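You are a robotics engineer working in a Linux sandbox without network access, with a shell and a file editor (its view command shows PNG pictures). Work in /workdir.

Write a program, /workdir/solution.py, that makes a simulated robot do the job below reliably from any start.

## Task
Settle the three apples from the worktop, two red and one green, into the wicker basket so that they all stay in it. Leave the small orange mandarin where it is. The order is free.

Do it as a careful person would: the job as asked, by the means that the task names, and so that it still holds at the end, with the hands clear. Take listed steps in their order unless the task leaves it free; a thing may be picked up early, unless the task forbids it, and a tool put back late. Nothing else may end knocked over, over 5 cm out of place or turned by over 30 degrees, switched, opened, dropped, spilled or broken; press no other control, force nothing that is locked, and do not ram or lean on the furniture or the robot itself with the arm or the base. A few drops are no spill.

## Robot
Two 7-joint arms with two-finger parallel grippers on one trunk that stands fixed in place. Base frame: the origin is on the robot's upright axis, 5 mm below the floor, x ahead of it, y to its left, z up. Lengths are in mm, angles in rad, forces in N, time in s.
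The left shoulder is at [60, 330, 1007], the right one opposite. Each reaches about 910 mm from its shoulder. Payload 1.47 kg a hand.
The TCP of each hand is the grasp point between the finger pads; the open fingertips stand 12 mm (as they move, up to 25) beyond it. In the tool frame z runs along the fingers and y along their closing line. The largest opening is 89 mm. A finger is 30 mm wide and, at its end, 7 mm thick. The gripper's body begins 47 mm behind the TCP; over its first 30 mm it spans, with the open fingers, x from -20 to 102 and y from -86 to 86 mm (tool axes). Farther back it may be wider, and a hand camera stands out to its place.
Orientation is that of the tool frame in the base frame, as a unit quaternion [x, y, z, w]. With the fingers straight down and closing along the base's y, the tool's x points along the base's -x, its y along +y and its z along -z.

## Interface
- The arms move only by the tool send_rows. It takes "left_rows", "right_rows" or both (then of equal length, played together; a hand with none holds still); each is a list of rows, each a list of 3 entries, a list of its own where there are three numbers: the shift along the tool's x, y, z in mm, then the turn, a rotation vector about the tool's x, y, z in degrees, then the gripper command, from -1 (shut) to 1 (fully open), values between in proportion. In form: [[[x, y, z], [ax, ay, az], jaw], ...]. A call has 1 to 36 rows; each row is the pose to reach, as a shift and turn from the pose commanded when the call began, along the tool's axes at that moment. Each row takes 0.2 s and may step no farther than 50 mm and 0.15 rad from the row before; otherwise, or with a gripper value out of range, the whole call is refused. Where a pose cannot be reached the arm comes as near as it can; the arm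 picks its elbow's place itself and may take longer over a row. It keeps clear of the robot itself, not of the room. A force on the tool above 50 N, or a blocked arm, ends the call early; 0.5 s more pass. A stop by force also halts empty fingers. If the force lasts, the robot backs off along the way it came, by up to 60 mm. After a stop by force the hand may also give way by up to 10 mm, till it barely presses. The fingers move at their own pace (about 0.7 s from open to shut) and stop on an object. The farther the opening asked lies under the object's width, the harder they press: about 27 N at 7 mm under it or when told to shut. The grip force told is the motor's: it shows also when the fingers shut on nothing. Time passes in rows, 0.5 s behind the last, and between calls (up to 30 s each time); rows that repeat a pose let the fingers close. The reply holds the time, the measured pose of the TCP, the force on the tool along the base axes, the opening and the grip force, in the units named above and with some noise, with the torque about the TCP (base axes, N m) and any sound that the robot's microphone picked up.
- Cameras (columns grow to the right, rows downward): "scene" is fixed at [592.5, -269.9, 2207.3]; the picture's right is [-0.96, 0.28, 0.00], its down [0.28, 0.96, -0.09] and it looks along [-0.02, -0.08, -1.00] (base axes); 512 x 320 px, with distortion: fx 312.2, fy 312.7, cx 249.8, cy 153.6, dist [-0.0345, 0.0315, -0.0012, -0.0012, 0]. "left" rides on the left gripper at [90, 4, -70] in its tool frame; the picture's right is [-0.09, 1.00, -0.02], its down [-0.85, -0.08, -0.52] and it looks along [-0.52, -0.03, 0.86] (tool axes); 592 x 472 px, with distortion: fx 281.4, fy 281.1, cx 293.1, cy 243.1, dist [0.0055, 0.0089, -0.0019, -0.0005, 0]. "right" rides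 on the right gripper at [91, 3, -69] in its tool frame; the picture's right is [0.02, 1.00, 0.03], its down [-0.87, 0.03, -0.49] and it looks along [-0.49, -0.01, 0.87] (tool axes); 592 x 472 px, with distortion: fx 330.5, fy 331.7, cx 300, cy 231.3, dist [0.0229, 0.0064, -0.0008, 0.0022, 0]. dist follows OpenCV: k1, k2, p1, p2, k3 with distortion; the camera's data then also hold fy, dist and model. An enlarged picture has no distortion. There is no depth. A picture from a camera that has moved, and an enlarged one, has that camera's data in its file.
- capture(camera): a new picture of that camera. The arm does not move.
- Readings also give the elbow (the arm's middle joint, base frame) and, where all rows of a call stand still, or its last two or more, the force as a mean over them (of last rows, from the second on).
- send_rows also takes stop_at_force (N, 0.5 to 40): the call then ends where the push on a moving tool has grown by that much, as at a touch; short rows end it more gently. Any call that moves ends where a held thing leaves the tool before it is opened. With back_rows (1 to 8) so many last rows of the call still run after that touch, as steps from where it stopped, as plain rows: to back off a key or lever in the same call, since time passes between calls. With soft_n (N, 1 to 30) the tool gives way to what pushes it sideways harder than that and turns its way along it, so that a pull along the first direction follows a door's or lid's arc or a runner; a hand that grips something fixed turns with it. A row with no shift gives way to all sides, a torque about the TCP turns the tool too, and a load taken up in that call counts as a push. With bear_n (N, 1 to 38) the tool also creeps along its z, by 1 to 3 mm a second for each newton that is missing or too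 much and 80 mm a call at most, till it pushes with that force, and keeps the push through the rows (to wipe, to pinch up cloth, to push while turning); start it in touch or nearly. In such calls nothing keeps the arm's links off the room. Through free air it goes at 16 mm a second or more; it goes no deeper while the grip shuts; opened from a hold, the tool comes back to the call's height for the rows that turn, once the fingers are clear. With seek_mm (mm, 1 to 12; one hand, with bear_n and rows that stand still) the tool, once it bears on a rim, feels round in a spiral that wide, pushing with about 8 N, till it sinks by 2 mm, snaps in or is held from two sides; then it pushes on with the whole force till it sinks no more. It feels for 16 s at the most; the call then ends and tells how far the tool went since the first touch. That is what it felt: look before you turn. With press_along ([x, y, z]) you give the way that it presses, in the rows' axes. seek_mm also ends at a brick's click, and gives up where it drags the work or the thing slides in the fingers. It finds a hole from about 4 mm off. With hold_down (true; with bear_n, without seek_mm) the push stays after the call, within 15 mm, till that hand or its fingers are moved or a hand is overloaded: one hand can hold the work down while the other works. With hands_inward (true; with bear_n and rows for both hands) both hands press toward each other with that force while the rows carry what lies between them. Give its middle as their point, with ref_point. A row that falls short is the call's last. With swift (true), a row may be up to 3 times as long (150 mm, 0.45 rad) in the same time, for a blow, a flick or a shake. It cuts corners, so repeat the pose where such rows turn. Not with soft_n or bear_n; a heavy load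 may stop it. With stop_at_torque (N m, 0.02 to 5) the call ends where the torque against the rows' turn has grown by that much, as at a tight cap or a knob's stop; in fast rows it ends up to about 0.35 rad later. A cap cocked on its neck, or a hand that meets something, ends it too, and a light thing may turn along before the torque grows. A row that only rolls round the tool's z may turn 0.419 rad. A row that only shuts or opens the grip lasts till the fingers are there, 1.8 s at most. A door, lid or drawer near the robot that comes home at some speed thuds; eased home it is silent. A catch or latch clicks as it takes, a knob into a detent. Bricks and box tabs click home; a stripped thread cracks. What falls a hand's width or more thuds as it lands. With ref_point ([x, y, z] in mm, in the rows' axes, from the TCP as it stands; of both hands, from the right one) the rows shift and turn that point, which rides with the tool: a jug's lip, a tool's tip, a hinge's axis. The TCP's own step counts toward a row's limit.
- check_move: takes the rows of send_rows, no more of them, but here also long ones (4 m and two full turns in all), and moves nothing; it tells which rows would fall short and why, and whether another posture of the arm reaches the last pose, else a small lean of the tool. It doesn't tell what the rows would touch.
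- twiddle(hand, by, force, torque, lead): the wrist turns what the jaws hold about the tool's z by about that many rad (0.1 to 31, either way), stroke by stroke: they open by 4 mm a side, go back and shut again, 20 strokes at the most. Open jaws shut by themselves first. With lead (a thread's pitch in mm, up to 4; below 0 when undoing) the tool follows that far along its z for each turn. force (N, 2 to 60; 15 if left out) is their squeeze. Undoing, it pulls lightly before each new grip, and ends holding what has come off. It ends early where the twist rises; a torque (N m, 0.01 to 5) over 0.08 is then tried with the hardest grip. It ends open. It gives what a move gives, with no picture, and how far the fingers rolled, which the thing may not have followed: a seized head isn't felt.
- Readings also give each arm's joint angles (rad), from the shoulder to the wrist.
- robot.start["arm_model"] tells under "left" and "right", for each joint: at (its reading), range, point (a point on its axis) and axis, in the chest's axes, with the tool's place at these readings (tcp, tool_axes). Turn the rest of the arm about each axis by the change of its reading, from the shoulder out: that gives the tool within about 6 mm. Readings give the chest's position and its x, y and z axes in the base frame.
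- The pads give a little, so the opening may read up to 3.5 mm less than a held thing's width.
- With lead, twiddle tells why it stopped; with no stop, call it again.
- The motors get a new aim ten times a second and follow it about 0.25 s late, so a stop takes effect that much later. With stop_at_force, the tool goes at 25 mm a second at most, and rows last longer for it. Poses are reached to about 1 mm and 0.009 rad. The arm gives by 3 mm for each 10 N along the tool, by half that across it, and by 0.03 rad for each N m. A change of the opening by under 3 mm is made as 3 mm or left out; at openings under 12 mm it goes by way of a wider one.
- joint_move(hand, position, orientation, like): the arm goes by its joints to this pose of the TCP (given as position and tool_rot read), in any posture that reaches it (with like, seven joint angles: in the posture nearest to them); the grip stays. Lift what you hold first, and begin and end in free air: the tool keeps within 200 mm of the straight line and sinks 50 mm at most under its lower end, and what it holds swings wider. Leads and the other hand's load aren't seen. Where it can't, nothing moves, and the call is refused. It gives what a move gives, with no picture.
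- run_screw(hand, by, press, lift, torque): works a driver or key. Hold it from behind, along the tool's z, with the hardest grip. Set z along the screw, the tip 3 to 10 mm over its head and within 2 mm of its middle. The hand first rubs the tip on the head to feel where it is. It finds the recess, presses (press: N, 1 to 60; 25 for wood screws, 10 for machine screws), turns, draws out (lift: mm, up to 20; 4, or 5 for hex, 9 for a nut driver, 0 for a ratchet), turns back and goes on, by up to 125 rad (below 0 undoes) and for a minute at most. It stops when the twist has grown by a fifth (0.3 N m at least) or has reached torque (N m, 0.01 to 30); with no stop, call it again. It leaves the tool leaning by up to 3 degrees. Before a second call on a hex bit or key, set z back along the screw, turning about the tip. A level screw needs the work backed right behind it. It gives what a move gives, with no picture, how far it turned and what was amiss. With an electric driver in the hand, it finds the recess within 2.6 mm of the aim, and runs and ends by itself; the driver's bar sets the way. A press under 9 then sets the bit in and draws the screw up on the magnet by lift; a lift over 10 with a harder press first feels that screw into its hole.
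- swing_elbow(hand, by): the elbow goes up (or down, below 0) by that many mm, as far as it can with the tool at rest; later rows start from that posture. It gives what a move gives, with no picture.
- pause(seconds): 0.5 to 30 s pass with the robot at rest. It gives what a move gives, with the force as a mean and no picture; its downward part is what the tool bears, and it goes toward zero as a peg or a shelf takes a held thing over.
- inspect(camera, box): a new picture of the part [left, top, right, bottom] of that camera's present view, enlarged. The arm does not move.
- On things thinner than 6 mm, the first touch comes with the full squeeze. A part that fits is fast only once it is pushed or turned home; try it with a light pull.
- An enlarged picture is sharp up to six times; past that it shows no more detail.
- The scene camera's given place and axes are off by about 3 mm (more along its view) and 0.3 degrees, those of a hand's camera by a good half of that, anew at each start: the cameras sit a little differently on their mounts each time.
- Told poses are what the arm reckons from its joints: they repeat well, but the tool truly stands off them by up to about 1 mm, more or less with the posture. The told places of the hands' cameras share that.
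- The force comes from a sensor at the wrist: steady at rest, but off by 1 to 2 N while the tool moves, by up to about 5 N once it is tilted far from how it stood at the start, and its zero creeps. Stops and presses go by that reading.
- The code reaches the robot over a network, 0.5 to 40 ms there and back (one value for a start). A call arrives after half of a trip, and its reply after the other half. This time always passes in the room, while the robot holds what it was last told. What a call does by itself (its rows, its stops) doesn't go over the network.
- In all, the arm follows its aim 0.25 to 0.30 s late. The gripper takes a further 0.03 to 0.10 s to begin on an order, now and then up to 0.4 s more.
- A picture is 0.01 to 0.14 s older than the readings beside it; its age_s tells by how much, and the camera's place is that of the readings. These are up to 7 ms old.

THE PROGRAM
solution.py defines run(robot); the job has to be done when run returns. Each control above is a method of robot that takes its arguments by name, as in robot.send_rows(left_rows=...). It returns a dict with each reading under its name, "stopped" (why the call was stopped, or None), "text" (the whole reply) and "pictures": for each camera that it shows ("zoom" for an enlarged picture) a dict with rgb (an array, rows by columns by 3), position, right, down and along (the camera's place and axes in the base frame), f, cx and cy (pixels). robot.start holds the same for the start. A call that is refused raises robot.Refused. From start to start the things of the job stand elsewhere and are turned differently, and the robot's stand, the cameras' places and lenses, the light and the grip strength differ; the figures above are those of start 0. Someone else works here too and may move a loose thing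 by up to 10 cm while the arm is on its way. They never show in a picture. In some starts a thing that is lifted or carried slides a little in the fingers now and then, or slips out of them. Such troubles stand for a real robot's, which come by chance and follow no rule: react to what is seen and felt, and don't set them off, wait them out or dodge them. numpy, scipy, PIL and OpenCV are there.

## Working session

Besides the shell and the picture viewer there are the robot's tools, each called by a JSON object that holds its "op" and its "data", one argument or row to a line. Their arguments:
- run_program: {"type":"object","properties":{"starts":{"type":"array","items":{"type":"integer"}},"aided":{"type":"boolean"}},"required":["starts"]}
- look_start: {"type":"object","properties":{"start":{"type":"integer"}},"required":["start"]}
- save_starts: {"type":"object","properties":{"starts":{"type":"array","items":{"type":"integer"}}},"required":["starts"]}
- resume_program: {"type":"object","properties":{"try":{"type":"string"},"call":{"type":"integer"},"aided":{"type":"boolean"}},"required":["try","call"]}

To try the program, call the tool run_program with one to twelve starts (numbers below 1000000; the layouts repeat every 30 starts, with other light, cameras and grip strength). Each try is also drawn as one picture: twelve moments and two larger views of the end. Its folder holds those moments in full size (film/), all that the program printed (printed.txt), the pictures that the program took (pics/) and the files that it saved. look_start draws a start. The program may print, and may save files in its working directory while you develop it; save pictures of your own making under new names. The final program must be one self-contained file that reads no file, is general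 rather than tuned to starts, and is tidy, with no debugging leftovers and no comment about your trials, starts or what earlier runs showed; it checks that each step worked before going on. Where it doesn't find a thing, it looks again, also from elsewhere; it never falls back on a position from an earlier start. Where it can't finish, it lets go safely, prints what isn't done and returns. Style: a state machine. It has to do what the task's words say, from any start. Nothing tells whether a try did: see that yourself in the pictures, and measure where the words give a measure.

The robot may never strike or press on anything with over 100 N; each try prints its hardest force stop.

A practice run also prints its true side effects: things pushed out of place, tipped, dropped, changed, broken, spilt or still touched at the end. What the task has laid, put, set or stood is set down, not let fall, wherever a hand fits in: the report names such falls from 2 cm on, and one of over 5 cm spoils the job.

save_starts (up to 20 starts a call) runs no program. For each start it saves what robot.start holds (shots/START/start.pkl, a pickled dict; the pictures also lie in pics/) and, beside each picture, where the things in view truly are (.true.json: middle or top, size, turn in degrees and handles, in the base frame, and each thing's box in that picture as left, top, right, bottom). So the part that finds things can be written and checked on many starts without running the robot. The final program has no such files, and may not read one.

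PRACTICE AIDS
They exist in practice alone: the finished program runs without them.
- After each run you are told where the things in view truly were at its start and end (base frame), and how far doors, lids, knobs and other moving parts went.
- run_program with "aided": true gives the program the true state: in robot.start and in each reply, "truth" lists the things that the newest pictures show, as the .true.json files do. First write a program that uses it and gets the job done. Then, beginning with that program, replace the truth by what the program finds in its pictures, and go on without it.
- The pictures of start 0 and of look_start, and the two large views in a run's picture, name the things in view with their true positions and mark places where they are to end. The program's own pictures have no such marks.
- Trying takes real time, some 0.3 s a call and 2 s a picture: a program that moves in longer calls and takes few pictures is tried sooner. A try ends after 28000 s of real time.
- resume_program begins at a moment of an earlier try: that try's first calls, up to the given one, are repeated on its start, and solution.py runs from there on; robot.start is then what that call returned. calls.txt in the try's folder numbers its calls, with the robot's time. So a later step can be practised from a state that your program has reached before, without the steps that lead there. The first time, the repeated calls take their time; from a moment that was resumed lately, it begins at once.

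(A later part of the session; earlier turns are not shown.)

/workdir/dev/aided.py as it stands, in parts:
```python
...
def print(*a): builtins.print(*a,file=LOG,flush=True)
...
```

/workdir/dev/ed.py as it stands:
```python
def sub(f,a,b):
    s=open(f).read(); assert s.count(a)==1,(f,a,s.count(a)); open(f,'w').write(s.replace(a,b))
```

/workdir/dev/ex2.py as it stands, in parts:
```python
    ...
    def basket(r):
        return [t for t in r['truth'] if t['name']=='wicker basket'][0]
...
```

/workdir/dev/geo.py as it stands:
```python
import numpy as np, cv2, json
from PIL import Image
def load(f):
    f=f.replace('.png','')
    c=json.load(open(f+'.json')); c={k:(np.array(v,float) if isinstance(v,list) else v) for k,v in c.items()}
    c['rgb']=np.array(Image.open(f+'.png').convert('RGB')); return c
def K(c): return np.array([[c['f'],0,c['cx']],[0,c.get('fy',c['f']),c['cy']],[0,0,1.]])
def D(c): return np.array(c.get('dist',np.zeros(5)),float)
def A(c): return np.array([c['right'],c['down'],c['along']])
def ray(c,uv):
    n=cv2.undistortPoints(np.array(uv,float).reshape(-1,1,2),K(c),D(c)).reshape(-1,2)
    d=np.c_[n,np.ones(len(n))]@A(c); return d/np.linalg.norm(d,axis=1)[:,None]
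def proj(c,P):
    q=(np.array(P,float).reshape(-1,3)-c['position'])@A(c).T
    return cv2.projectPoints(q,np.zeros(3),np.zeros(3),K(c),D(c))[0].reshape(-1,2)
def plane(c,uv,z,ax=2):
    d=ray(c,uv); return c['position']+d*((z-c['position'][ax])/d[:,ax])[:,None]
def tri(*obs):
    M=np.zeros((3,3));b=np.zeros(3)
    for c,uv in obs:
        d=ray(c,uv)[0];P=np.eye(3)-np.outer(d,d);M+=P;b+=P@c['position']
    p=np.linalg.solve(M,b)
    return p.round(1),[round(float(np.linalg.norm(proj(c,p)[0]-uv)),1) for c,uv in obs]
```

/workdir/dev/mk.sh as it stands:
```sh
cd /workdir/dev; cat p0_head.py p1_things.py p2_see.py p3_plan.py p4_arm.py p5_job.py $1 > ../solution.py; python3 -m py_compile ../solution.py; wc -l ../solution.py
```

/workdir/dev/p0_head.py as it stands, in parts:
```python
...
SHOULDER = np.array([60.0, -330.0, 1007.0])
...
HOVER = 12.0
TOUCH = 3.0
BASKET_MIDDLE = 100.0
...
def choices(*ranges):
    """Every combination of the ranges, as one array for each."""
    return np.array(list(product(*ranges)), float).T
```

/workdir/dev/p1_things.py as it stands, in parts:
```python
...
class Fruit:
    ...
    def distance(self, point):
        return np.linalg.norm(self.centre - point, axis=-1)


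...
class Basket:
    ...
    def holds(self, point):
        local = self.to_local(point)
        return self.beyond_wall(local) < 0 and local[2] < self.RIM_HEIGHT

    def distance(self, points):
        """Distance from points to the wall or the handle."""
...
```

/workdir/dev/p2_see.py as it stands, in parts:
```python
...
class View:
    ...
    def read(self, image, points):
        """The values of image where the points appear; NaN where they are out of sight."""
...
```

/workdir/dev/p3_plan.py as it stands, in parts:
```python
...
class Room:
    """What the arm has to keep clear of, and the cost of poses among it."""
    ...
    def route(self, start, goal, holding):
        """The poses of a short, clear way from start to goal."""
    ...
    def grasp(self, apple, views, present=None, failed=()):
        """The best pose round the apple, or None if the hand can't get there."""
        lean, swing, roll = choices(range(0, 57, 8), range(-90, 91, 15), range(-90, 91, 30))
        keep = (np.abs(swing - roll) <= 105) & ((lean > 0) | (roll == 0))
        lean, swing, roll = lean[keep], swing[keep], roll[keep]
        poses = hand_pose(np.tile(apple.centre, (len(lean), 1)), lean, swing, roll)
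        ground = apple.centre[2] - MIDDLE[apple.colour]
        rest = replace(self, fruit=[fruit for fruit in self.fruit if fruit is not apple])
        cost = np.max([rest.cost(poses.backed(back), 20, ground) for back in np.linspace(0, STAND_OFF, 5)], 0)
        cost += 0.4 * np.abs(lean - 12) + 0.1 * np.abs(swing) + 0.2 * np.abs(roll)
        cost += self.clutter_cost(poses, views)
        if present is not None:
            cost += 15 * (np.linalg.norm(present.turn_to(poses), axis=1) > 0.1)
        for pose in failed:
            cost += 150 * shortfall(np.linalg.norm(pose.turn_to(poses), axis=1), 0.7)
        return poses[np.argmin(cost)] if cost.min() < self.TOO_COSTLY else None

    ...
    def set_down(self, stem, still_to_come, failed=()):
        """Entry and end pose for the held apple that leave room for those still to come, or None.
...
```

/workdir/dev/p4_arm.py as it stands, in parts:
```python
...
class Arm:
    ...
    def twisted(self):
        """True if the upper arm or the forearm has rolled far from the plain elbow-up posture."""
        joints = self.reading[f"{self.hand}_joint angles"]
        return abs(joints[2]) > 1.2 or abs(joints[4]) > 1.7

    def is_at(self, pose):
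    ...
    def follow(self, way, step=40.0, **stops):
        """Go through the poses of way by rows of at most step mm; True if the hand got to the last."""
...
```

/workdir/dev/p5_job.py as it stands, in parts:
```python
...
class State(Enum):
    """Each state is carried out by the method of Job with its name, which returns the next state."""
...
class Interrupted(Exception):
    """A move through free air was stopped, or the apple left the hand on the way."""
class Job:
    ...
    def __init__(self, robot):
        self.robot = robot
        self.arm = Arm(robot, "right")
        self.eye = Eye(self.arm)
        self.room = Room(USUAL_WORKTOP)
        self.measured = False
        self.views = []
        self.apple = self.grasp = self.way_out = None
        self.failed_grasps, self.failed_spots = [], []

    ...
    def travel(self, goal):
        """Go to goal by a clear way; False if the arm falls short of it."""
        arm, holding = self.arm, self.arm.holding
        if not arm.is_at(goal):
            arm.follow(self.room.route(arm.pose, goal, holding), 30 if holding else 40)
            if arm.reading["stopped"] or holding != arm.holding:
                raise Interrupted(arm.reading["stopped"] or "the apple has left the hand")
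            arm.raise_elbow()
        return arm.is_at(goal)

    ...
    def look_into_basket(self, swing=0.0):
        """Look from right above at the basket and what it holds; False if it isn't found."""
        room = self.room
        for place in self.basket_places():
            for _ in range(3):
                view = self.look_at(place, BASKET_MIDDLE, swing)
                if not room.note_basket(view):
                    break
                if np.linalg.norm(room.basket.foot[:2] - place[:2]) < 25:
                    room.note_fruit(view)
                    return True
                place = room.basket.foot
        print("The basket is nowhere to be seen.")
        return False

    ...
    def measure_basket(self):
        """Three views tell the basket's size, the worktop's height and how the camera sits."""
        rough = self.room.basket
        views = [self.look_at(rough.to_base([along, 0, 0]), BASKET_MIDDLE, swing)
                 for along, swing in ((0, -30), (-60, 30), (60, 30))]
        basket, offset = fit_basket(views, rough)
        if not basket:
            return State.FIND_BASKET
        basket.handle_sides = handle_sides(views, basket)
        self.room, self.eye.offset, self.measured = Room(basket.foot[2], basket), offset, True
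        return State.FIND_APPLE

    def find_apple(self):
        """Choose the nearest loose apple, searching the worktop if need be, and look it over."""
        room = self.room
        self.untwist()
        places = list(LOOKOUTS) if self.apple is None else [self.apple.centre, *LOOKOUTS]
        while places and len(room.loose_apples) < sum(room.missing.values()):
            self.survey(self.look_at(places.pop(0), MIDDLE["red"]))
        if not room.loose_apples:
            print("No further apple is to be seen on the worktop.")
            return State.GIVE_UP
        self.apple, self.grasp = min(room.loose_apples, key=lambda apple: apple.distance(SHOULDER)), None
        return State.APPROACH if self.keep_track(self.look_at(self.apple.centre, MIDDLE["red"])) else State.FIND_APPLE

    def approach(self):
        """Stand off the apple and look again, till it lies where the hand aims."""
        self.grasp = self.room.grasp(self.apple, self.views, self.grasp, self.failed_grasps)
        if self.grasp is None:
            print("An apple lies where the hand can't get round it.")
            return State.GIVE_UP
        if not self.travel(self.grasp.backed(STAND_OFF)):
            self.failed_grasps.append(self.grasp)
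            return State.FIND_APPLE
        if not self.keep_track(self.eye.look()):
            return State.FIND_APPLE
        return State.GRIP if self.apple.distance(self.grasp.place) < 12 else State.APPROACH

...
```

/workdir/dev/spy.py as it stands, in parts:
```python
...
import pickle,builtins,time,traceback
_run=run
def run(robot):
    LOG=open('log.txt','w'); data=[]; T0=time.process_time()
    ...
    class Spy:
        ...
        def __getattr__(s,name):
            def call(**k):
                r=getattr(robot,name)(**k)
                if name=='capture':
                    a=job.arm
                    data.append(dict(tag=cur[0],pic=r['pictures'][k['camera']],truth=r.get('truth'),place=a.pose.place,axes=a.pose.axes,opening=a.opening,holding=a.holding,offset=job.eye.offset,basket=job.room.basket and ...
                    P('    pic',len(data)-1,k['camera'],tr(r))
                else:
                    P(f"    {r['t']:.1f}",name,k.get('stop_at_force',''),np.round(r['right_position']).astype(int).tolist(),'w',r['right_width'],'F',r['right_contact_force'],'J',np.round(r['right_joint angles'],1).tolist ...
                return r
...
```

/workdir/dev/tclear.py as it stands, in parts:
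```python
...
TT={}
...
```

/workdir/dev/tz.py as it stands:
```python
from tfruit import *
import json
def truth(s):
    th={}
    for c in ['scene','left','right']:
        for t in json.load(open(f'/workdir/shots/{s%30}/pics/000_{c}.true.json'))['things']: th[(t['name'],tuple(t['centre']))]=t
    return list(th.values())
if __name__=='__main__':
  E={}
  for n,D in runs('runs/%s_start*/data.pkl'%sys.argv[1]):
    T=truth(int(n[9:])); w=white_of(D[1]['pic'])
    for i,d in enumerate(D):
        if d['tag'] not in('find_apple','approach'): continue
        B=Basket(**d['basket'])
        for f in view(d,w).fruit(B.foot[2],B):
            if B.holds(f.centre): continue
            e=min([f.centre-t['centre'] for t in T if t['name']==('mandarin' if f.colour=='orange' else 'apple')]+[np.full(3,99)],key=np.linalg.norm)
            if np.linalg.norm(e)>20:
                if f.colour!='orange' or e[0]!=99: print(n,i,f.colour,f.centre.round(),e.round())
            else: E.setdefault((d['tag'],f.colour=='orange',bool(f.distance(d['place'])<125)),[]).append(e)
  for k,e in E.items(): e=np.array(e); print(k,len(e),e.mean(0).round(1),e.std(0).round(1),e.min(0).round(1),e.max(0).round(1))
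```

```bash
cd /workdir/dev && cat room.py | head -50; cat rooms.json; python3 - <<'E'
import sys; sys.argv=['','none']
exec(open('tclear.py').read().split('C=[]')[0])
for s in sorted(TT):
    T=TT[s]; print(s,T['wicker basket']['centre'][:2],[ (k,T[k]['centre'],T[k].get('yaw')) for k in T if 'door' in k or k in('milk jug','tea tray')])
E
```

```text
from geo import *
from scipy.optimize import minimize
from scipy.ndimage import map_coordinates
def truth(s):
    th={}
    for c in ['scene','left','right']:
        for t in json.load(open(f'/workdir/shots/{s}/pics/000_{c}.true.json'))['things']: th[(t['name'],tuple(t['centre']))]=t
    return list(th.values())
X,Y=np.mgrid[1100:0:-3,500:-1200:-3].astype(float)
outs=[];rooms={}
for s in range(20):
    b=[t for t in truth(s) if t['name']=='wicker basket'][0]; z=b['foot_top_z'][0]
    def ortho(c,z):
        W=np.dstack([X,Y,X*0+z]).reshape(-1,3);uv=proj(c,W).reshape(*X.shape,2).astype(np.float32)
        return cv2.remap(c['rgb'],uv[...,0],uv[...,1],cv2.INTER_LINEAR)
    c=load(f'/workdir/shots/{s}/pics/000_right');im=ortho(c,z).astype(float)
    ref=np.median(im[(X>430)&(X<560)&(Y>-400)&(Y<-100)],0);n=im/ref
    g=((n.max(2)-n.min(2)<0.2*n.max(2))&(n.mean(2)>0.6))*2.-1;g[im.sum(2)==0]=0
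    g=cv2.GaussianBlur(g,(0,0),1.5)
    t=np.arange(20,600,10.);t2=np.arange(20,200,10.)
    pin=np.r_[np.c_[t*0+7,t],np.c_[-t2,t2*0-7]];pout=np.r_[np.c_[t*0-7,t],np.c_[-t2,t2*0+7]]
    best=(-1e9,)
    for a in np.arange(-10,10.1,0.5):
        R=np.array([[np.cos(np.radians(a)),np.sin(np.radians(a))],[-np.sin(np.radians(a)),np.cos(np.radians(a))]])
        G=np.mgrid[250:480:4,-850:-400:5].reshape(2,-1).T
        def sm(p):
            q=G[:,None]+p@R;return g[np.clip(np.round((1100-q[...,0])/3).astype(int),0,g.shape[0]-1),np.round((500-q[...,1])/3).astype(int)].sum(1)
        sc=sm(pin)-sm(pout);i=sc.argmax()
        if sc[i]>best[0]:best=(sc[i],G[i],a,R)
    _,o,a,R=best
    if s==0: cup=(np.array([655,-208])-o)@R.T; print('cup',cup)
    rooms[s]=[*map(float,o),float(a),z]
    print(s,o,a,'cupboard corner',(cup@R+o).round(),'basket',((b['centre'][:2]-o)@R.T).round(),'apples',[tuple(((t['centre'][:2]-o)@R.T).round().astype(int).tolist()) for t in truth(s) if t['name']=='apple'])
    im=ortho(load(f'/workdir/shots/{s}/pics/000_scene'),z+430)
    q=cup@R+o;cv2.circle(im,(int((500-q[1])/3),int((1100-q[0])/3)),3,(0,255,0),-1)
    for x in range(200,1100,200): im[int((1100-x)/3),::3]=(0,0,255)
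    for y in range(-1000,500,200): im[::3,int((500-y)/3)]=(0,0,255) if y else (255,0,0)
    im=np.ascontiguousarray(im[70:320,50:530]);cv2.putText(im,str(s),(5,20),0,0.7,(255,255,0),2);outs.append(im)
json.dump(rooms,open('rooms.json','w'))
Image.fromarray(np.vstack([np.hstack(outs[i:i+4]) for i in range(0,20,4)])).save('/workdir/pics/a.png')
{"0": [354.0, -630.0, 0.5, 915.0], "1": [322.0, -620.0, -5.5, 920.0], "2": [406.0, -615.0, 3.5, 908.0], "3": [398.0, -660.0, 4.0, 915.0], "4": [434.0, -575.0, 3.0, 906.0], "5": [322.0, -635.0, -3.0, 911.0], "6": [410.0, -655.0, 1.0, 905.0], "7": [326.0, -410.0, -6.5, 919.0], "8": [326.0, -640.0, -2.0, 910.0], "9": [390.0, -605.0, 3.5, 914.0], "10": [386.0, -605.0, 0.5, 900.0], "11": [318.0, -655.0, -4.5, 902.0], "12": [326.0, -645.0, -6.0, 918.0], "13": [306.0, -730.0, -3.0, 902.0], "14": [410.0, -565.0, 7.0, 901.0], "15": [362.0, -625.0, 0.5, 918.0], "16": [366.0, -625.0, -3.0, 906.0], "17": [338.0, -680.0, -2.5, 912.0], "18": [454.0, -625.0, 7.5, 906.0], "19": [406.0, -580.0, 3.5, 914.0]}[16, 19] [11, 4, 9, 16, 19]
0 [669.0, -653.0] [('tea tray', [936.0, -475.0, 1116.0], -90.0), ('milk jug', [761.0, 18.0, 1408.0], -80.0)]
1 [605.0, -682.0] [('tea tray', [921.0, -516.0, 1130.0], -95.0), ('milk jug', [789.0, -10.0, 1414.0], -85.0)]
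2 [677.0, -670.0] [('tea tray', [982.0, -427.0, 1119.0], -87.0)]
3 [706.0, -656.0] [('tea tray', [974.0, -463.0, 1114.0], -86.0)]
4 [723.0, -603.0] [('tea tray', [1014.0, -385.0, 1113.0], -87.0), ('milk jug', [812.0, 97.0, 1400.0], -77.0)]
5 [683.0, -618.0] [('tea tray', [920.0, -497.0, 1118.0], -92.0)]
6 [766.0, -630.0] [('tea tray', [999.0, -486.0, 1104.0], -89.0), ('milk jug', [810.0, 2.0, 1398.0], -79.0)]
7 [656.0, -733.0] [('tea tray', [895.0, -606.0, 1118.0], -97.0), ('milk jug', [777.0, -97.0, 1417.0], -87.0)]
8 [662.0, -696.0] [('tea tray', [911.0, -562.0, 1120.0], -92.0), ('milk jug', [753.0, -63.0, 1407.0], -82.0)]
9 [730.0, -549.0] [('tea tray', [964.0, -405.0, 1115.0], -86.0), ('milk jug', [756.0, 75.0, 1407.0], -76.0)]
10 [739.0, -585.0] [('tea tray', [970.0, -436.0, 1101.0], -89.0)]
11 [591.0, -721.0] [('tea tray', [909.0, -543.0, 1102.0], -95.0)]
12 [697.0, -629.0] [('tea tray', [926.0, -546.0, 1116.0], -96.0), ('milk jug', [799.0, -39.0, 1415.0], -86.0)]
13 [598.0, -791.0] [('tea tray', [899.0, -599.0, 1113.0], -93.0), ('milk jug', [745.0, -99.0, 1400.0], -83.0)]
14 [744.0, -446.0] [('tea tray', [967.0, -342.0, 1106.0], -83.0)]
15 [648.0, -678.0] [('tea tray', [945.0, -462.0, 1129.0], -90.0), ('milk jug', [766.0, 29.0, 1411.0], -80.0)]
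16 [670.0, -613.0] []
17 [617.0, -726.0] [('tea tray', [928.0, -555.0, 1124.0], -93.0), ('milk jug', [776.0, -55.0, 1405.0], -83.0)]
18 [741.0, -627.0] [('tea tray', [1017.0, -399.0, 1114.0], -83.0)]
19 [722.0, -550.0] []
```

```bash
cd /workdir/dev && python3 - <<'E'
from ed import sub
sub('p3_plan.py','choices(range(0, 57, 8),','choices(range(0, 73, 8),')
sub('p4_arm.py','''        """True if the upper arm or the forearm has rolled far from the plain elbow-up posture."""
        joints = self.reading[f"{self.hand}_joint angles"]
        return abs(joints[2]) > 1.2 or abs(joints[4]) > 1.7
''','''        """True if the forearm or, with an empty hand, the upper arm has rolled far from the elbow-up posture."""
        joints = self.reading[f"{self.hand}_joint angles"]
        return abs(joints[4]) > 1.7 or (abs(joints[2]) > 1.2 and not self.holding)
''')
sub('p5_job.py','''        self.measured = False
''','''        self.measured = self.wary = False
''')
sub('p5_job.py','''        """Go to goal by a clear way; False if the arm falls short of it."""''','''        """Go to goal by a clear way, feeling along it once something was met; False if the arm falls short."""''')
sub('p5_job.py','''            arm.follow(self.room.route(arm.pose, goal, holding), 30 if holding else 40)
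            if arm.reading["stopped"] or holding != arm.holding:
                raise Interrupted(arm.reading["stopped"] or "the apple has left the hand")
''','''            stops = {"stop_at_force": BUMP} if self.wary else {}
            arm.follow(self.room.route(arm.pose, goal, holding), 30 if holding else 40, **stops)
            if holding and not arm.holding:
                raise Interrupted("the apple has left the hand")
            if arm.reading["stopped"]:
                self.wary = True
                raise Interrupted(arm.reading["stopped"])
''')
sub('p0_head.py','TOUCH = 3.0','TOUCH, BUMP = 3.0, 10.0')
sub('p5_job.py','''        if not room.loose_apples:
            print("No further apple is to be seen on the worktop.")
            return State.GIVE_UP
        self.apple, self.grasp = min(room.loose_apples, key=lambda apple: apple.distance(SHOULDER)), None
''','''        in_reach = [apple for apple in room.loose_apples if room.grasp(apple, self.views)]
        if not in_reach:
            print("No further apple is to be seen within reach.")
            return State.GIVE_UP
        self.apple, self.grasp = min(in_reach, key=lambda apple: apple.distance(SHOULDER)), None
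''')
sub('p5_job.py','''            print("An apple lies where the hand can't get round it.")
            return State.GIVE_UP
''','''            return State.FIND_APPLE
''')
sub('p5_job.py','''                place = room.basket.foot
''','''                place, self.failed_spots = room.basket.foot, []
''')
s=open('spy.py').read()
s=s.replace("""                r=getattr(robot,name)(**k)
""","""                fault(name,k,job,cur[0],seq)
                r=getattr(robot,name)(**k)
""").replace("_run=run\n","def fault(*a): pass\n")
open('spy.py','w').write(s)
E
cat > faults.py <<'E'

DONE=set();MODE=[]
def fault(name,k,job,state,seq):
    def once(tag):
        if tag in DONE: return False
        DONE.add(tag); builtins.print('fault',tag); return True
    def drop(at):
        rows=k['right_rows']; i=int(len(rows)*at); p=rows[i]
        k['right_rows']=(rows[:i]+[[p[0],p[1],1.0]]*3+[[p[0],p[1],-1.0]]*4)[-36:]
    if not MODE:
        b=[t for t in job.robot.start['truth'] if t['name']=='wicker basket'][0]
        MODE.append({669:0,605:1,677:2,706:3,723:4,683:5}[round(b['centre'][0])])
    m=MODE[0]; n=seq.count('let_go'); rows=name=='send_rows'
    if m==0:
        if state=='grip' and rows and job.arm.holding and once(('lift',n)): drop([0.25,0.5,0.7][n])
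    if m==1:
        if state=='carry' and rows and n<2 and once(('carry',n)): drop([0.3,0.5][n])
    if m==2:
        if state=='set_down' and rows and 'stop_at_force' in k and n<2 and once(('lower',n)): drop([0.7,0.5][n])
    if m==3:
        if state=='find_apple' and name=='capture' and job.apple and once(('moved',n)):
            real=job.room.grasp
            def g(apple,*a):
                if len(a)>1 and once(('shift',n)): apple.centre=apple.centre+[[70,70,0],[0,-90,0],[-25,20,0]][n]
                return Room.grasp(job.room,apple,*a)
            job.room.grasp=g
    if m==4:
        if state=='grip' and rows and once(('basket',n)):
            b=job.room.basket; d=np.array([[-30,-95,0],[-90,0,0],[-20,90,0]][n])
            for f in job.room.fruit:
                if b.holds(f.centre): f.centre=f.centre+d
            b.x+=d[0];b.y+=d[1]
    if m==5:
        if state=='carry' and name=='capture' and once(('late',n)):
            def sd(*a):
                if once(('lateshift',n)):
                    b=job.room.basket; d=np.array([[-20,-40,0],[-30,0,0],[10,35,0]][n])
                    for f in job.room.fruit:
                        if b.holds(f.centre): f.centre=f.centre+d
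                    b.x+=d[0];b.y+=d[1]
                return Room.set_down(job.room,*a)
            job.room.set_down=sd
E
sh mk.sh "spy.py faults.py"
```

```text
1113 ../solution.py
```

{"op": "run_program", "data": {
  "starts": [60,61,62,63,64,65],
  "aided": true
}}

```text
start 60: the program ran to its end; ended at 231 s after 107 calls; force stops 0; side effects: none; picture: runs/020_start60/film.png
truly, at the start (base frame, mm): apple middle [636.0, -217.0, 954.0], turned -175.0 degrees; wicker basket middle [669.0, -653.0, 1015.0], turned 98.0 degrees; apple middle [601.0, 3.0, 955.0], turned -110.0 degrees; apple middle [427.0, -311.0, 947.0], turned 111.0 degrees; kitchen scale tare button middle [492.0, 325.0, 961.0], slid to -0.0 (shut 0.0, open 2.0); spread tub middle [566.0, 386.0, 991.0], turned -90.0 degrees; crumpled foil middle [620.0, 216.0, 1046.0], turned -86.0 degrees; whisk switch middle [675.0, 516.0, 1166.0], turned to 0.0 degrees (shut 0.0, open 22.0); kitchen scale middle [551.0, 386.0, 938.0], turned -90.0 degrees
truly, at the end (base frame, mm): apple middle [618.0, -668.0, 952.0], turned 176.0 degrees; wicker basket middle [669.0, -653.0, 1015.0], turned 98.0 degrees; apple middle [695.0, -717.0, 953.0], turned -177.0 degrees; apple middle [680.0, -574.0, 952.0], turned 2.0 degrees; wipes packet middle [439.0, -529.0, 940.0], turned -87.0 degrees; kitchen scale tare button middle [492.0, 325.0, 961.0], slid to -0.0 (shut 0.0, open 2.0); spread tub middle [566.0, 386.0, 991.0], turned -90.0 degrees
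truly, parts that move: kitchen scale tare button slides from 0 (shut) to 2 (open) mm: -0 at the start, -0 to -0 on the way, -0 at the end; whisk switch turns from 0 (shut) to 22 (open) degrees: 0 at the start, 0 to 0 on the way, 0 at the end; filter basket slides from 0 (shut) to 125 (open) mm: 0 at the start, 0 to 0 on the way, 0 at the end; pod drawer slides from 0 (shut) to 85 (open) mm: 0 at the start, 0 to 0 on the way, 0 at the end
fault ('lift', 0)
fault ('lift', 1)
fault ('lift', 2)
All three apples are seen lying in the basket.
38 states 230.7 cpu 13

start 61: the program ran to its end; ended at 208 s after 100 calls; force stops 0; side effects: none; picture: runs/020_start61/film.png
truly, at the start (base frame, mm): apple middle [628.0, -28.0, 960.0], turned 77.0 degrees; wicker basket middle [605.0, -682.0, 1017.0], turned -109.0 degrees; apple middle [648.0, -237.0, 960.0], turned -128.0 degrees; apple middle [475.0, -213.0, 952.0], turned -18.0 degrees; mandarin middle [443.0, -23.0, 942.0], turned -119.0 degrees; wipes packet middle [420.0, -530.0, 945.0], turned 88.0 degrees
truly, at the end (base frame, mm): apple middle [634.0, -625.0, 961.0], turned 13.0 degrees; wicker basket middle [604.0, -683.0, 1017.0], turned -109.0 degrees; apple middle [642.0, -696.0, 959.0], turned -154.0 degrees; apple middle [569.0, -762.0, 959.0], turned -143.0 degrees; wipes packet middle [420.0, -530.0, 945.0], turned 88.0 degrees; mandarin middle [443.0, -23.0, 942.0], turned -119.0 degrees; kitchen scale tare button middle [548.0, 319.0, 966.0], slid to -0.0 (shut 0.0, open 2.0)
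truly, parts that move: kitchen scale tare button slides from 0 (shut) to 2 (open) mm: -0 at the start, -0 to -0 on the way, -0 at the end; filter basket slides from 0 (shut) to 125 (open) mm: 0 at the start, 0 to 0 on the way, 0 at the end
fault ('carry', 0)
CARRY: the apple has left the hand
fault ('carry', 1)
CARRY: the apple has left the hand
All three apples are seen lying in the basket.
35 states 207.9 cpu 11

start 62: the program ran to its end; ended at 160 s after 75 calls; force stops 0; side effects: fruit bowl apple3 was dropped, not set down; apple was let fall 8 cm into its place; picture: runs/020_start62/film.png
truly, at the start (base frame, mm): apple middle [828.0, -20.0, 946.0], turned -125.0 degrees; wicker basket middle [677.0, -670.0, 1008.0], turned -106.0 degrees; apple middle [700.0, -188.0, 947.0], turned -163.0 degrees; apple middle [454.0, -182.0, 939.0], turned -150.0 degrees; mandarin middle [493.0, 61.0, 930.0], turned -70.0 degrees
truly, at the end (base frame, mm): apple middle [694.0, -630.0, 947.0], turned -170.0 degrees; wicker basket middle [678.0, -671.0, 1008.0], turned -106.0 degrees; apple middle [688.0, -700.0, 945.0], turned -77.0 degrees; apple middle [662.0, -763.0, 944.0], turned 177.0 degrees; wipes packet middle [487.0, -508.0, 931.0], turned -84.0 degrees; kitchen scale tare button middle [494.0, 347.0, 954.0], slid to -0.0 (shut 0.0, open 2.0); spread tub middle [564.0, 412.0, 984.0], turned -87.0 degrees
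truly, parts that move: kitchen scale tare button slides from 0 (shut) to 2 (open) mm: -0 at the start, -0 to -0 on the way, -0 at the end; filter basket slides from 0 (shut) to 125 (open) mm: 0 at the start, 0 to 0 on the way, 0 at the end; coffee maker switch turns from 0 (shut) to 22 (open) degrees: 0 at the start, 0 to 0 on the way, 0 at the end; pod drawer slides from 0 (shut) to 85 (open) mm: 0 at the start, 0 to 0 on the way, 0 at the end
fault ('lower', 0)
fault ('lower', 1)
All three apples are seen lying in the basket.
25 states 160.3 cpu 9

start 63: the program ran to its end; ended at 192 s after 88 calls; force stops 0; side effects: none; picture: runs/020_start63/film.png
truly, at the start (base frame, mm): apple middle [633.0, -37.0, 953.0], turned 7.0 degrees; wicker basket middle [706.0, -656.0, 1012.0], turned -95.0 degrees; apple middle [683.0, -209.0, 954.0], turned -128.0 degrees; apple middle [548.0, -368.0, 946.0], turned -61.0 degrees; mandarin middle [412.0, -2.0, 937.0], turned -97.0 degrees; raisins pack middle [538.0, 125.0, 970.0], turned -92.0 degrees; crumpled foil middle [608.0, 203.0, 1046.0], turned -82.0 degrees
truly, at the end (base frame, mm): apple middle [714.0, -568.0, 954.0], turned -16.0 degrees; wicker basket middle [706.0, -655.0, 1012.0], turned -95.0 degrees; apple middle [742.0, -671.0, 952.0], turned -51.0 degrees; apple middle [694.0, -740.0, 951.0], turned 14.0 degrees; wipes packet middle [480.0, -553.0, 939.0], turned -83.0 degrees; kitchen scale tare button middle [473.0, 302.0, 961.0], slid to -0.0 (shut 0.0, open 2.0); spread tub middle [541.0, 368.0, 991.0], turned -86.0 degrees; mandarin middle [412.0, -2.0, 937.0], turned -97.0 degrees; kitchen scale middle [526.0, 367.0, 937.0], turned -86.0 degrees; crumpled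 foil middle [608.0, 203.0, 1046.0], turned -82.0 degrees
truly, parts that move: kitchen scale tare button slides from 0 (shut) to 2 (open) mm: -0 at the start, -0 to -0 on the way, -0 at the end; filter basket slides from 0 (shut) to 125 (open) mm: 0 at the start, 0 to 0 on the way, 0 at the end; pod drawer slides from 0 (shut) to 85 (open) mm: 0 at the start, 0 to 0 on the way, 0 at the end
fault ('moved', 0)
fault ('shift', 0)
fault ('moved', 1)
fault ('shift', 1)
fault ('moved', 2)
fault ('shift', 2)
All three apples are seen lying in the basket.
31 states 191.8 cpu 11

start 64: the program ran to its end; ended at 166 s after 80 calls; force stops 0; side effects: none; picture: runs/020_start64/film.png
truly, at the start (base frame, mm): apple middle [761.0, -21.0, 944.0], turned 136.0 degrees; wicker basket middle [723.0, -603.0, 1010.0], turned -85.0 degrees; apple middle [724.0, -121.0, 945.0], turned 23.0 degrees; apple middle [520.0, -224.0, 937.0], turned 40.0 degrees; mandarin middle [501.0, 125.0, 928.0], turned -71.0 degrees
truly, at the end (base frame, mm): apple middle [739.0, -527.0, 945.0], turned 25.0 degrees; wicker basket middle [723.0, -603.0, 1010.0], turned -85.0 degrees; apple middle [722.0, -600.0, 945.0], turned -113.0 degrees; apple middle [770.0, -655.0, 943.0], turned 15.0 degrees; wipes packet middle [521.0, -467.0, 929.0], turned -84.0 degrees; kitchen scale tare button middle [527.0, 389.0, 952.0], slid to -0.0 (shut 0.0, open 2.0)
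truly, parts that move: kitchen scale tare button slides from 0 (shut) to 2 (open) mm: -0 at the start, -0 to -0 on the way, -0 at the end; filter basket slides from 0 (shut) to 125 (open) mm: 0 at the start, 0 to 0 on the way, 0 at the end
fault ('basket', 0)
fault ('basket', 1)
fault ('basket', 2)
All three apples are seen lying in the basket.
25 states 165.6 cpu 10

start 65: the program ran to its end; ended at 177 s after 89 calls; force stops 0; side effects: none; picture: runs/020_start65/film.png
truly, at the start (base frame, mm): apple middle [608.0, -105.0, 950.0], turned -79.0 degrees; wicker basket middle [683.0, -618.0, 1008.0], turned 75.0 degrees; apple middle [646.0, -221.0, 950.0], turned 109.0 degrees; apple middle [438.0, -257.0, 942.0], turned 148.0 degrees; mandarin middle [467.0, -33.0, 934.0], turned -96.0 degrees; wipes packet middle [422.0, -530.0, 934.0], turned -89.0 degrees; raisins pack middle [556.0, 137.0, 968.0], turned -98.0 degrees
truly, at the end (base frame, mm): apple middle [649.0, -692.0, 947.0], turned -97.0 degrees; wicker basket middle [684.0, -618.0, 1008.0], turned 75.0 degrees; apple middle [686.0, -529.0, 955.0], turned -2.0 degrees; apple middle [725.0, -616.0, 947.0], turned 121.0 degrees; wipes packet middle [422.0, -530.0, 934.0], turned -89.0 degrees; kitchen scale tare button middle [510.0, 320.0, 958.0], slid to -0.0 (shut 0.0, open 2.0); mandarin middle [467.0, -33.0, 934.0], turned -96.0 degrees
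truly, parts that move: kitchen scale tare button slides from 0 (shut) to 2 (open) mm: -0 at the start, -0 to -0 on the way, -0 at the end; filter basket slides from 0 (shut) to 125 (open) mm: 0 at the start, 0 to 0 on the way, 0 at the end
fault ('late', 0)
fault ('lateshift', 0)
fault ('late', 1)
fault ('lateshift', 1)
fault ('late', 2)
fault ('lateshift', 2)
All three apples are seen lying in the basket.
31 states 176.6 cpu 12
```

```bash
cd /workdir && sh dev/mk.sh && wc -l solution.py && cat dev/p0_head.py dev/p1_things.py dev/p2_see.py
```

```text
1028 ../solution.py
1028 solution.py
"""Set the three apples down in the wicker basket and leave the mandarin alone.

The right arm does the work, guided by its hand camera. The file holds, in this
order: the shapes of things, what is found in pictures, the choice of hand
poses, the arm's moves, and the state machine. Lengths are in mm, base frame.
"""
from collections import Counter
from dataclasses import dataclass, field, replace
from enum import Enum, auto
from itertools import combinations, product

import cv2
import numpy as np
from scipy.ndimage import map_coordinates
from scipy.optimize import least_squares
from scipy.sparse.csgraph import dijkstra
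from scipy.spatial.transform import Rotation

WANTED = Counter(red=2, green=1)
UP = np.array([0.0, 0.0, 1.0])

# Fruit. The radii are those of the outline seen from above at a slant.
RADIUS = {"red": 35.5, "green": 35.5, "orange": 28.0}
MIDDLE = {"red": 32.0, "green": 32.0, "orange": 22.0}
APPLE_BOUND = 40.0
APPLE_WIDTHS = (55.0, 83.0)

# Kitchen. The usual worktop height only seeds the measurement of the real one.
USUAL_WORKTOP = 910.0
WORK_AREA = ((300.0, 1000.0), (-1000.0, 300.0))
LOOKOUTS = ((540, -180), (720, -100), (760, -400), (520, -460), (660, -650), (520, -780), (540, 80))
CUPBOARD_FRONT, CUPBOARD_END, CUPBOARD_HEADROOM = 625.0, -345.0, 375.0
DOOR_HEADROOM, DOOR_SWING = 425.0, 0.45
BOARD, LOW_CLUTTER, TALL_CLUTTER = 8.0, 55.0, 170.0

# Right arm.
SHOULDER = np.array([60.0, -330.0, 1007.0])
UPPER_ARM, FOREARM, FOREARM_KINK = 297.7, 351.2, 0.2225
WRIST_BEHIND, WRIST_ASIDE = 247.0, 76.0
FULL_OPENING = 88.8
HAND_CAMERA = np.array([90.0, 0.0, -70.0])
CLEAR_SIGHT = np.array([-0.31, 0.0, 0.95])
READY, LEFT_PARKED = (370.0, -330.0, 1230.0), (260.0, 330.0)
STAND_OFF = 110.0
CARRY_HEIGHT = 270.0
HOVER = 12.0
TOUCH, BUMP = 3.0, 10.0
BASKET_MIDDLE = 100.0
BASKET_MARGIN = 18.0
MODEL_SLACK = 5.0
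STYLE_RANGE = np.array([[0, -75, -100, -0.3, 0], [45, 75, 100, 1.3, 16]])


def unit(vectors):
    return vectors / np.linalg.norm(vectors, axis=-1, keepdims=True)


def shortfall(value, wanted):
    return np.maximum(0.0, wanted - value)


def ramp(value, zero, one):
    """Goes evenly from 0 to 1 as value goes from zero to one."""
    return np.clip((value - zero) / (one - zero), 0, 1)


def circle(count):
    angles = np.linspace(0, 2 * np.pi, count, endpoint=False)
    return np.c_[np.cos(angles), np.sin(angles)]


def choices(*ranges):
    """Every combination of the ranges, as one array for each."""
    return np.array(list(product(*ranges)), float).T


# ---------------------------------------------------------------- things

@dataclass(eq=False)
class Fruit:
    colour: str
    centre: np.ndarray

    def distance(self, point):
        return np.linalg.norm(self.centre - point, axis=-1)


@dataclass
class Basket:
    """A tapered tub with a rounded rim, and a handle loop on one long side."""
    x: float
    y: float
    yaw: float
    rim_z: float
    scale: float = 1.0
    handle_sides: tuple = (1, -1)

    RIM_HEIGHT, FLOOR_HEIGHT, WALL = 146.5, 7.0, 10.0
    RIM_HALF_AXES, RIM_POWER = np.array([165.7, 106.5]), 3.2
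    FACES = np.array([[0.0, 1.0], [0.368, 0.93], [0.97, 0.245]])
    FACES_AT_FLOOR, FACES_AT_RIM = np.array([80.0, 90.0, 122.0]), np.array([102.0, 113.0, 155.0])
    HANDLE_MIDDLE, HANDLE_RADIUS = np.array([-76.0, -112.0, 141.0]), 49.0

    @property
    def foot(self):
        return np.array([self.x, self.y, self.rim_z - self.RIM_HEIGHT * self.scale])

    @property
    def floor_z(self):
        return self.foot[2] + self.FLOOR_HEIGHT * self.scale

    @property
    def axes(self):
        cos, sin = np.cos(self.yaw), np.sin(self.yaw)
        return np.array([[cos, sin, 0.0], [-sin, cos, 0.0], UP])

    def to_base(self, local):
        return self.foot + self.scale * np.asarray(local) @ self.axes

    def to_local(self, points):
        return (points - self.foot) @ self.axes.T / self.scale

    def rim_share(self, local):
        """Below one inside the rim's outline, above one outside it."""
        return np.linalg.norm(local[..., :2] / self.RIM_HALF_AXES, self.RIM_POWER, axis=-1)

    def rim(self):
        """Points along the rim, and the outward direction at each."""
        flat = circle(90) * self.RIM_HALF_AXES
        points = self.to_base(np.c_[flat / self.rim_share(flat)[:, None], np.full(len(flat), self.RIM_HEIGHT)])
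        return points, unit(np.cross(np.roll(points, -1, 0) - np.roll(points, 1, 0), UP))

    def handle(self, side):
        """Points along the top of the handle, were it on that side."""
        along, rise = circle(36)[3:16].T * self.HANDLE_RADIUS
        return self.to_base(self.HANDLE_MIDDLE * [side, side, 1] + np.c_[along, 0 * along, rise])

    def beyond_wall(self, local):
        """How far local points lie outward of the wall's inner faces."""
        rise = np.clip((local[..., 2:] - self.FLOOR_HEIGHT) / (self.RIM_HEIGHT - self.FLOOR_HEIGHT), 0, 1)
        faces = self.FACES_AT_FLOOR + rise * (self.FACES_AT_RIM - self.FACES_AT_FLOOR)
        return (np.abs(local[..., :2]) @ self.FACES.T - faces).max(-1)

    def holds(self, point):
        local = self.to_local(point)
        return self.beyond_wall(local) < 0 and local[2] < self.RIM_HEIGHT

    def distance(self, points):
        """Distance from points to the wall or the handle."""
        local = self.to_local(points)
        half_wall = self.WALL / 2
        above = np.maximum(0, local[..., 2] - self.RIM_HEIGHT)
        gap = np.hypot(self.beyond_wall(local) - half_wall, above) - half_wall
        for side in self.handle_sides:
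            off = local - self.HANDLE_MIDDLE * [side, side, 1]
            outside_loop = np.maximum(0, np.hypot(off[..., 0], off[..., 2]) - self.HANDLE_RADIUS)
            gap = np.minimum(gap, np.hypot(outside_loop, off[..., 1]) - self.WALL)
        return gap * self.scale


# ---------------------------------------------------------------- pictures

def white_of(picture):
    """The colour that the camera gives to grey things, such as the worktop."""
    rgb = np.asarray(picture["rgb"], np.float32).reshape(-1, 3)
    brightest = rgb.max(1)
    grey = rgb[(brightest > 80) & (brightest < 250) & (rgb.min(1) > 0.75 * brightest)]
    return np.median(grey / grey.mean(1, keepdims=True), 0) if len(grey) else np.ones(3, np.float32)


def plan_grid(height, cell):
    """Points that cover the work area at one height."""
    x, y = np.meshgrid(*(np.arange(*span, cell) for span in WORK_AREA), indexing="ij")
    return np.dstack([x, y, np.full_like(x, height)])


def patch_mean(plan, patch):
    """At each cell the mean of plan over the patch round it; 0 where little of the patch is seen."""
    patch = np.float32(patch / patch.sum())
    total, seen = (cv2.filter2D(np.float32(layer), -1, patch, borderType=cv2.BORDER_CONSTANT)
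                   for layer in (np.nan_to_num(plan), np.isfinite(plan)))
    return total / np.maximum(seen, 0.6)


def either_side(profiles, width):
    """Along each profile, the means over width samples before and after each sample."""
    sums = np.concatenate([np.repeat(profiles[:, :1], width, 1), profiles, np.repeat(profiles[:, -1:], width, 1)], 1)
    means = np.lib.stride_tricks.sliding_window_view(sums, width, axis=1).mean(-1)
    return means[:, :-width - 1], means[:, width + 1:]


def peaks(score, grid, least, apart, most):
    """The grid points with the best scores, some way apart."""
    found, score = [], score.copy()
    while len(found) < most and score.max() > least:
        found.append(np.unravel_index(np.argmax(score), score.shape))
        score[np.linalg.norm(grid - grid[found[-1]], axis=-1) < apart] = least
    return found


class View:
    """A picture that is read at points of the room. blind holds spheres that hide what lies behind."""

    def __init__(self, picture, white, offset=np.zeros(2), blind=np.empty((0, 4))):
        self.axes = np.array([picture[name] for name in ("right", "down", "along")], float)
        self.origin = picture["position"] + offset @ self.axes[:2]
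        self.lens = [picture[name] for name in ("f", "fy", "cx", "cy")] + list(picture["dist"][:4])
        self.blind = blind
        rgb = cv2.GaussianBlur(np.float32(picture["rgb"] / white), (0, 0), 0.8)
        red, green, blue = cv2.split(np.log(rgb + 12))
        self.tint = np.dstack([1.5 * (red - green), 0.7 * (green - blue), 0.5 * green])
        hue, saturation, value = cv2.split(cv2.cvtColor(rgb, cv2.COLOR_RGB2HSV))
        hue = (hue + 90) % 360 - 90
        vivid = ramp(saturation, 0.3, 0.48) * ramp(value, 15, 30)
        brown = vivid * ramp(hue, 9, 17) * ramp(hue, 48, 40)
        self.colours = {
            "red": vivid * ramp(hue, -25, -12) * ramp(hue, 21, 13),
            "green": vivid * ramp(hue, 38, 52) * ramp(hue, 105, 90),
            "orange": brown * ramp(value, 90, 130),
            "brown": brown,
            "beige": ramp(hue, 15, 25) * ramp(hue, 60, 48) * ramp(saturation, 0.14, 0.22) * ramp(saturation, 0.6, 0.5),
            "grey": ramp(saturation, 0.22, 0.14) * ramp(value, 60, 85)}

    def read(self, image, points):
        """The values of image where the points appear; NaN where they are out of sight."""
        rays = unit(points.reshape(-1, 3) - self.origin)
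        right, down, along = self.axes @ rays.T
        x, y = np.array([right, down]) / np.maximum(along, 0.4)
        fx, fy, cx, cy, k1, k2, p1, p2 = self.lens
        r2 = x * x + y * y
        bulge = 1 + k1 * r2 + k2 * r2 * r2 + 2 * (p1 * y + p2 * x)
        pixels = [cy + fy * (y * bulge + p1 * r2), cx + fx * (x * bulge + p2 * r2)]
        values = np.stack([map_coordinates(layer, pixels, order=1, cval=np.nan) for layer in cv2.split(image)], -1)
        to_blind = self.blind[:, :3] - self.origin
        hidden = (rays @ to_blind.T > np.sqrt((to_blind ** 2).sum(1) - self.blind[:, 3] ** 2)).any(1)
        values[hidden | (along < 0.4)] = np.nan
        return values.reshape(points.shape[:-1] + image.shape[2:])

    def shows(self, colour, points):
        return self.read(self.colours[colour], points)

    def at_height(self, points, height, offset):
        """Where the lines of sight through the points cross a height, with the camera moved by offset."""
        rays, origin = points - self.origin, self.origin + offset @ self.axes[:2]
        return origin + rays * (height - origin[2]) / rays[..., 2:]

    def sees_past(self, points):
        """True for points behind which the bare worktop or the board is seen."""
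        return self.shows("grey", points) + self.shows("brown", points) > 0.5

    def lacks(self, fruit):
        """True if the fruit's place is in sight and shows something else."""
        points = fruit.centre + 0.6 * RADIUS[fruit.colour] * circle(24) @ self.axes[:2]
        return (self.shows(fruit.colour, points) < 0.4).mean() > 0.3

    def outline(self, colour, centre, roundness):
        """Middle and radius of a round outline of that colour near centre, or None if there is none.

        roundness is the share of the outline that has to follow a circle.
        """
        radius, around = RADIUS[colour], circle(48)
        shares = np.arange(0.4, 1.7, 0.02)
        trials = choices(*[np.arange(-0.24, 0.25, 0.04)] * 2, np.arange(0.84, 1.25, 0.02))
        basis = np.c_[around, np.ones(len(around))]
        for _ in range(3):
            bearing = unit(centre - self.origin)
            across = unit(np.cross(bearing, self.axes[1]))
            across = np.array([across, np.cross(bearing, across)])
            points = centre + radius * shares[:, None] * (around @ across)[:, None]
            tint, match = self.read(self.tint, points), self.shows(colour, points)
            inside, outside = either_side(match, 10)
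            edge = np.linalg.norm(np.subtract(*either_side(np.dstack([tint, 0.5 * match]), 4)), axis=-1)
            edge = np.nan_to_num(edge * (0.2 + 0.8 * inside) * (1 - 0.8 * outside))
            index = np.clip(np.rint((basis @ trials - shares[0]) / 0.02), 0, len(shares) - 1).astype(int)
            best = basis @ trials[:, np.argmax(np.take_along_axis(np.tanh(edge / 0.5), index, 1).sum(0))]
            edge *= np.abs(shares - best[:, None]) < 0.13
            reach = shares[np.argmax(edge, 1)]
            on_outline = (edge.max(1) > 0.12) & (np.abs(reach - best) < 0.09)
            if on_outline.mean() < 0.4:
                return None
            fit = np.linalg.lstsq(basis[on_outline], reach[on_outline], rcond=None)[0]
            centre, radius = centre + radius * fit[:2] @ across, radius * fit[2]
        in_sight = np.isfinite(match[:, shares < 1.15]).all(1)
        if in_sight.mean() < 0.45 or not 0.86 < radius / RADIUS[colour] < 1.3:
            return None
        if on_outline[in_sight].mean() < roundness or match[in_sight][:, shares < 0.88].mean() < 0.78:
            return None
        return centre, radius

    def locate(self, colour, middle, radius, worktop):
        """The fruit with that outline: on the worktop or on something brown, unless its size says otherwise."""
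        sight = middle - self.origin
        around = np.c_[middle[:2] + 1.4 * RADIUS[colour] * circle(36), np.full(36, worktop)]
        brown, grey = (np.nansum(self.shows(name, around)) for name in ("brown", "grey"))
        height = worktop + BOARD * ramp(brown / (brown + grey + 0.1), 0.15, 0.4) + MIDDLE[colour]
        by_height, by_size = (height - self.origin[2]) / sight[2], RADIUS[colour] / radius
        return Fruit(colour, self.origin + sight * np.clip(by_height, 0.92 * by_size, 1.08 * by_size))

    def fruit(self, worktop, basket):
        """All the fruit that the picture shows on the worktop or in the basket, where they may crowd."""
        found = []
        for colour, radius in RADIUS.items():
            grid = plan_grid(worktop + BOARD / 2 + MIDDLE[colour], 5)
            plan = self.shows(colour, grid)
            away = 5 * np.hypot(*np.mgrid[-12:13, -12:13]) / radius
            score = patch_mean(plan, away < 0.85) - patch_mean(plan, (away > 1.25) & (away < 1.65))
            for peak in peaks(score, grid, 0.25, 1.4 * radius, 10):
                crowded = colour in WANTED and basket.holds(grid[peak])
                outline = self.outline(colour, grid[peak], 0.45 if crowded else 0.66)
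                if outline:
                    fruit = self.locate(colour, *outline, worktop)
                    if all(other.distance(fruit.centre) > radius for other in found):
                        found.append(fruit)
        return found

    def rim_edge(self, basket, reach):
        """Points where the brown inside ends near the basket's rim, and the number of places looked at."""
        points, outward = basket.rim()
        offsets = np.arange(-reach - 6, reach + 3, 0.5)
        points = points[:, None] + offsets[:, None] * outward[:, None]
        brown = self.shows("brown", points)
        inside, outside = either_side(self.read(self.tint, points)[..., 2], 5)
        drop = np.nan_to_num((inside - outside) * either_side(brown, 12)[0])
        best = np.argmax(drop * (1 - 0.3 * np.abs(offsets) / reach), 1)
        in_sight = np.isfinite(brown[:, np.abs(offsets + 2) < 8]).all(1)
        return points[np.arange(len(best)), best][in_sight & (drop.max(1) > 0.1)], in_sight.sum()

    def contradicts(self, basket):
        """True if what is in sight of the rim isn't where the basket has it."""
        edge, looked_at = self.rim_edge(basket, 8)
        return len(edge) < 0.6 * looked_at - 2

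    def basket_guesses(self, worktop):
        """Baskets that roughly fit the brown patches in the picture."""
        rim_z, yaws = worktop + Basket.RIM_HEIGHT, np.radians(range(0, 180, 12))
        grid = plan_grid(rim_z, 10)
        plan = self.shows("brown", grid)
        cells = np.dstack([*np.mgrid[-220:221:10, -220:221:10], np.zeros((45, 45))])
        shares = [shape.rim_share(cells @ shape.axes.T) for shape in (Basket(0, 0, yaw, 0) for yaw in yaws)]
        scores = np.array([patch_mean(plan, share < 1) - patch_mean(plan, (share > 1) & (share < 1.25)) for share in shares])
        return [Basket(*grid[peak][:2], yaws[scores.argmax(0)[peak]], rim_z)
                for peak in peaks(scores.max(0), grid, 0.3, 120, 3)]


def fit_basket(views, basket, measured=False):
    """The basket near the given one that fits the rim in the views, or None.

    A measured basket keeps its size and height. Otherwise these are fitted too, as is
    the second result: how far the camera sits right of and below its told place.
    """
    values = np.array([basket.x, basket.y, basket.yaw, basket.rim_z, basket.scale, 0.0, 0.0])
    free = slice(3 if measured else None)

    def misfit(tried):
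        values[free] = tried
        trial, offset = Basket(*values[:5]), values[5:]
        local = trial.to_local(np.vstack([view.at_height(edge, trial.rim_z, offset)
                                          for view, edge in zip(views, edges)]))
        return np.r_[(1 - 1 / trial.rim_share(local)) * np.linalg.norm(local[:, :2], axis=1),
                     (trial.scale - 1) * 30, (trial.foot[2] - USUAL_WORKTOP) / 15, offset]

    for reach in (30, 20, 10, 10):
        edges, looked_at = zip(*(view.rim_edge(basket, reach) for view in views))
        if sum(map(len, edges)) < 12:
            return None, None
        fit = least_squares(misfit, values[free].copy(), loss="cauchy", f_scale=reach / 5, x_scale="jac")
        values[free] = fit.x
        basket = Basket(*values[:5], basket.handle_sides)
    on_rim = (np.abs(fit.fun[:-4]) < 3).sum()
    return (basket, values[5:]) if on_rim > max(30, 0.7 * sum(looked_at)) else (None, None)


def handle_sides(views, basket):
    """The side on which the views show the handle, or both if they leave it open."""
    shown = [side for side in (1, -1)
             if np.nansum([view.shows("beige", basket.handle(side)) for view in views], 1).mean() > 6]
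    return tuple(shown) or (1, -1)
```

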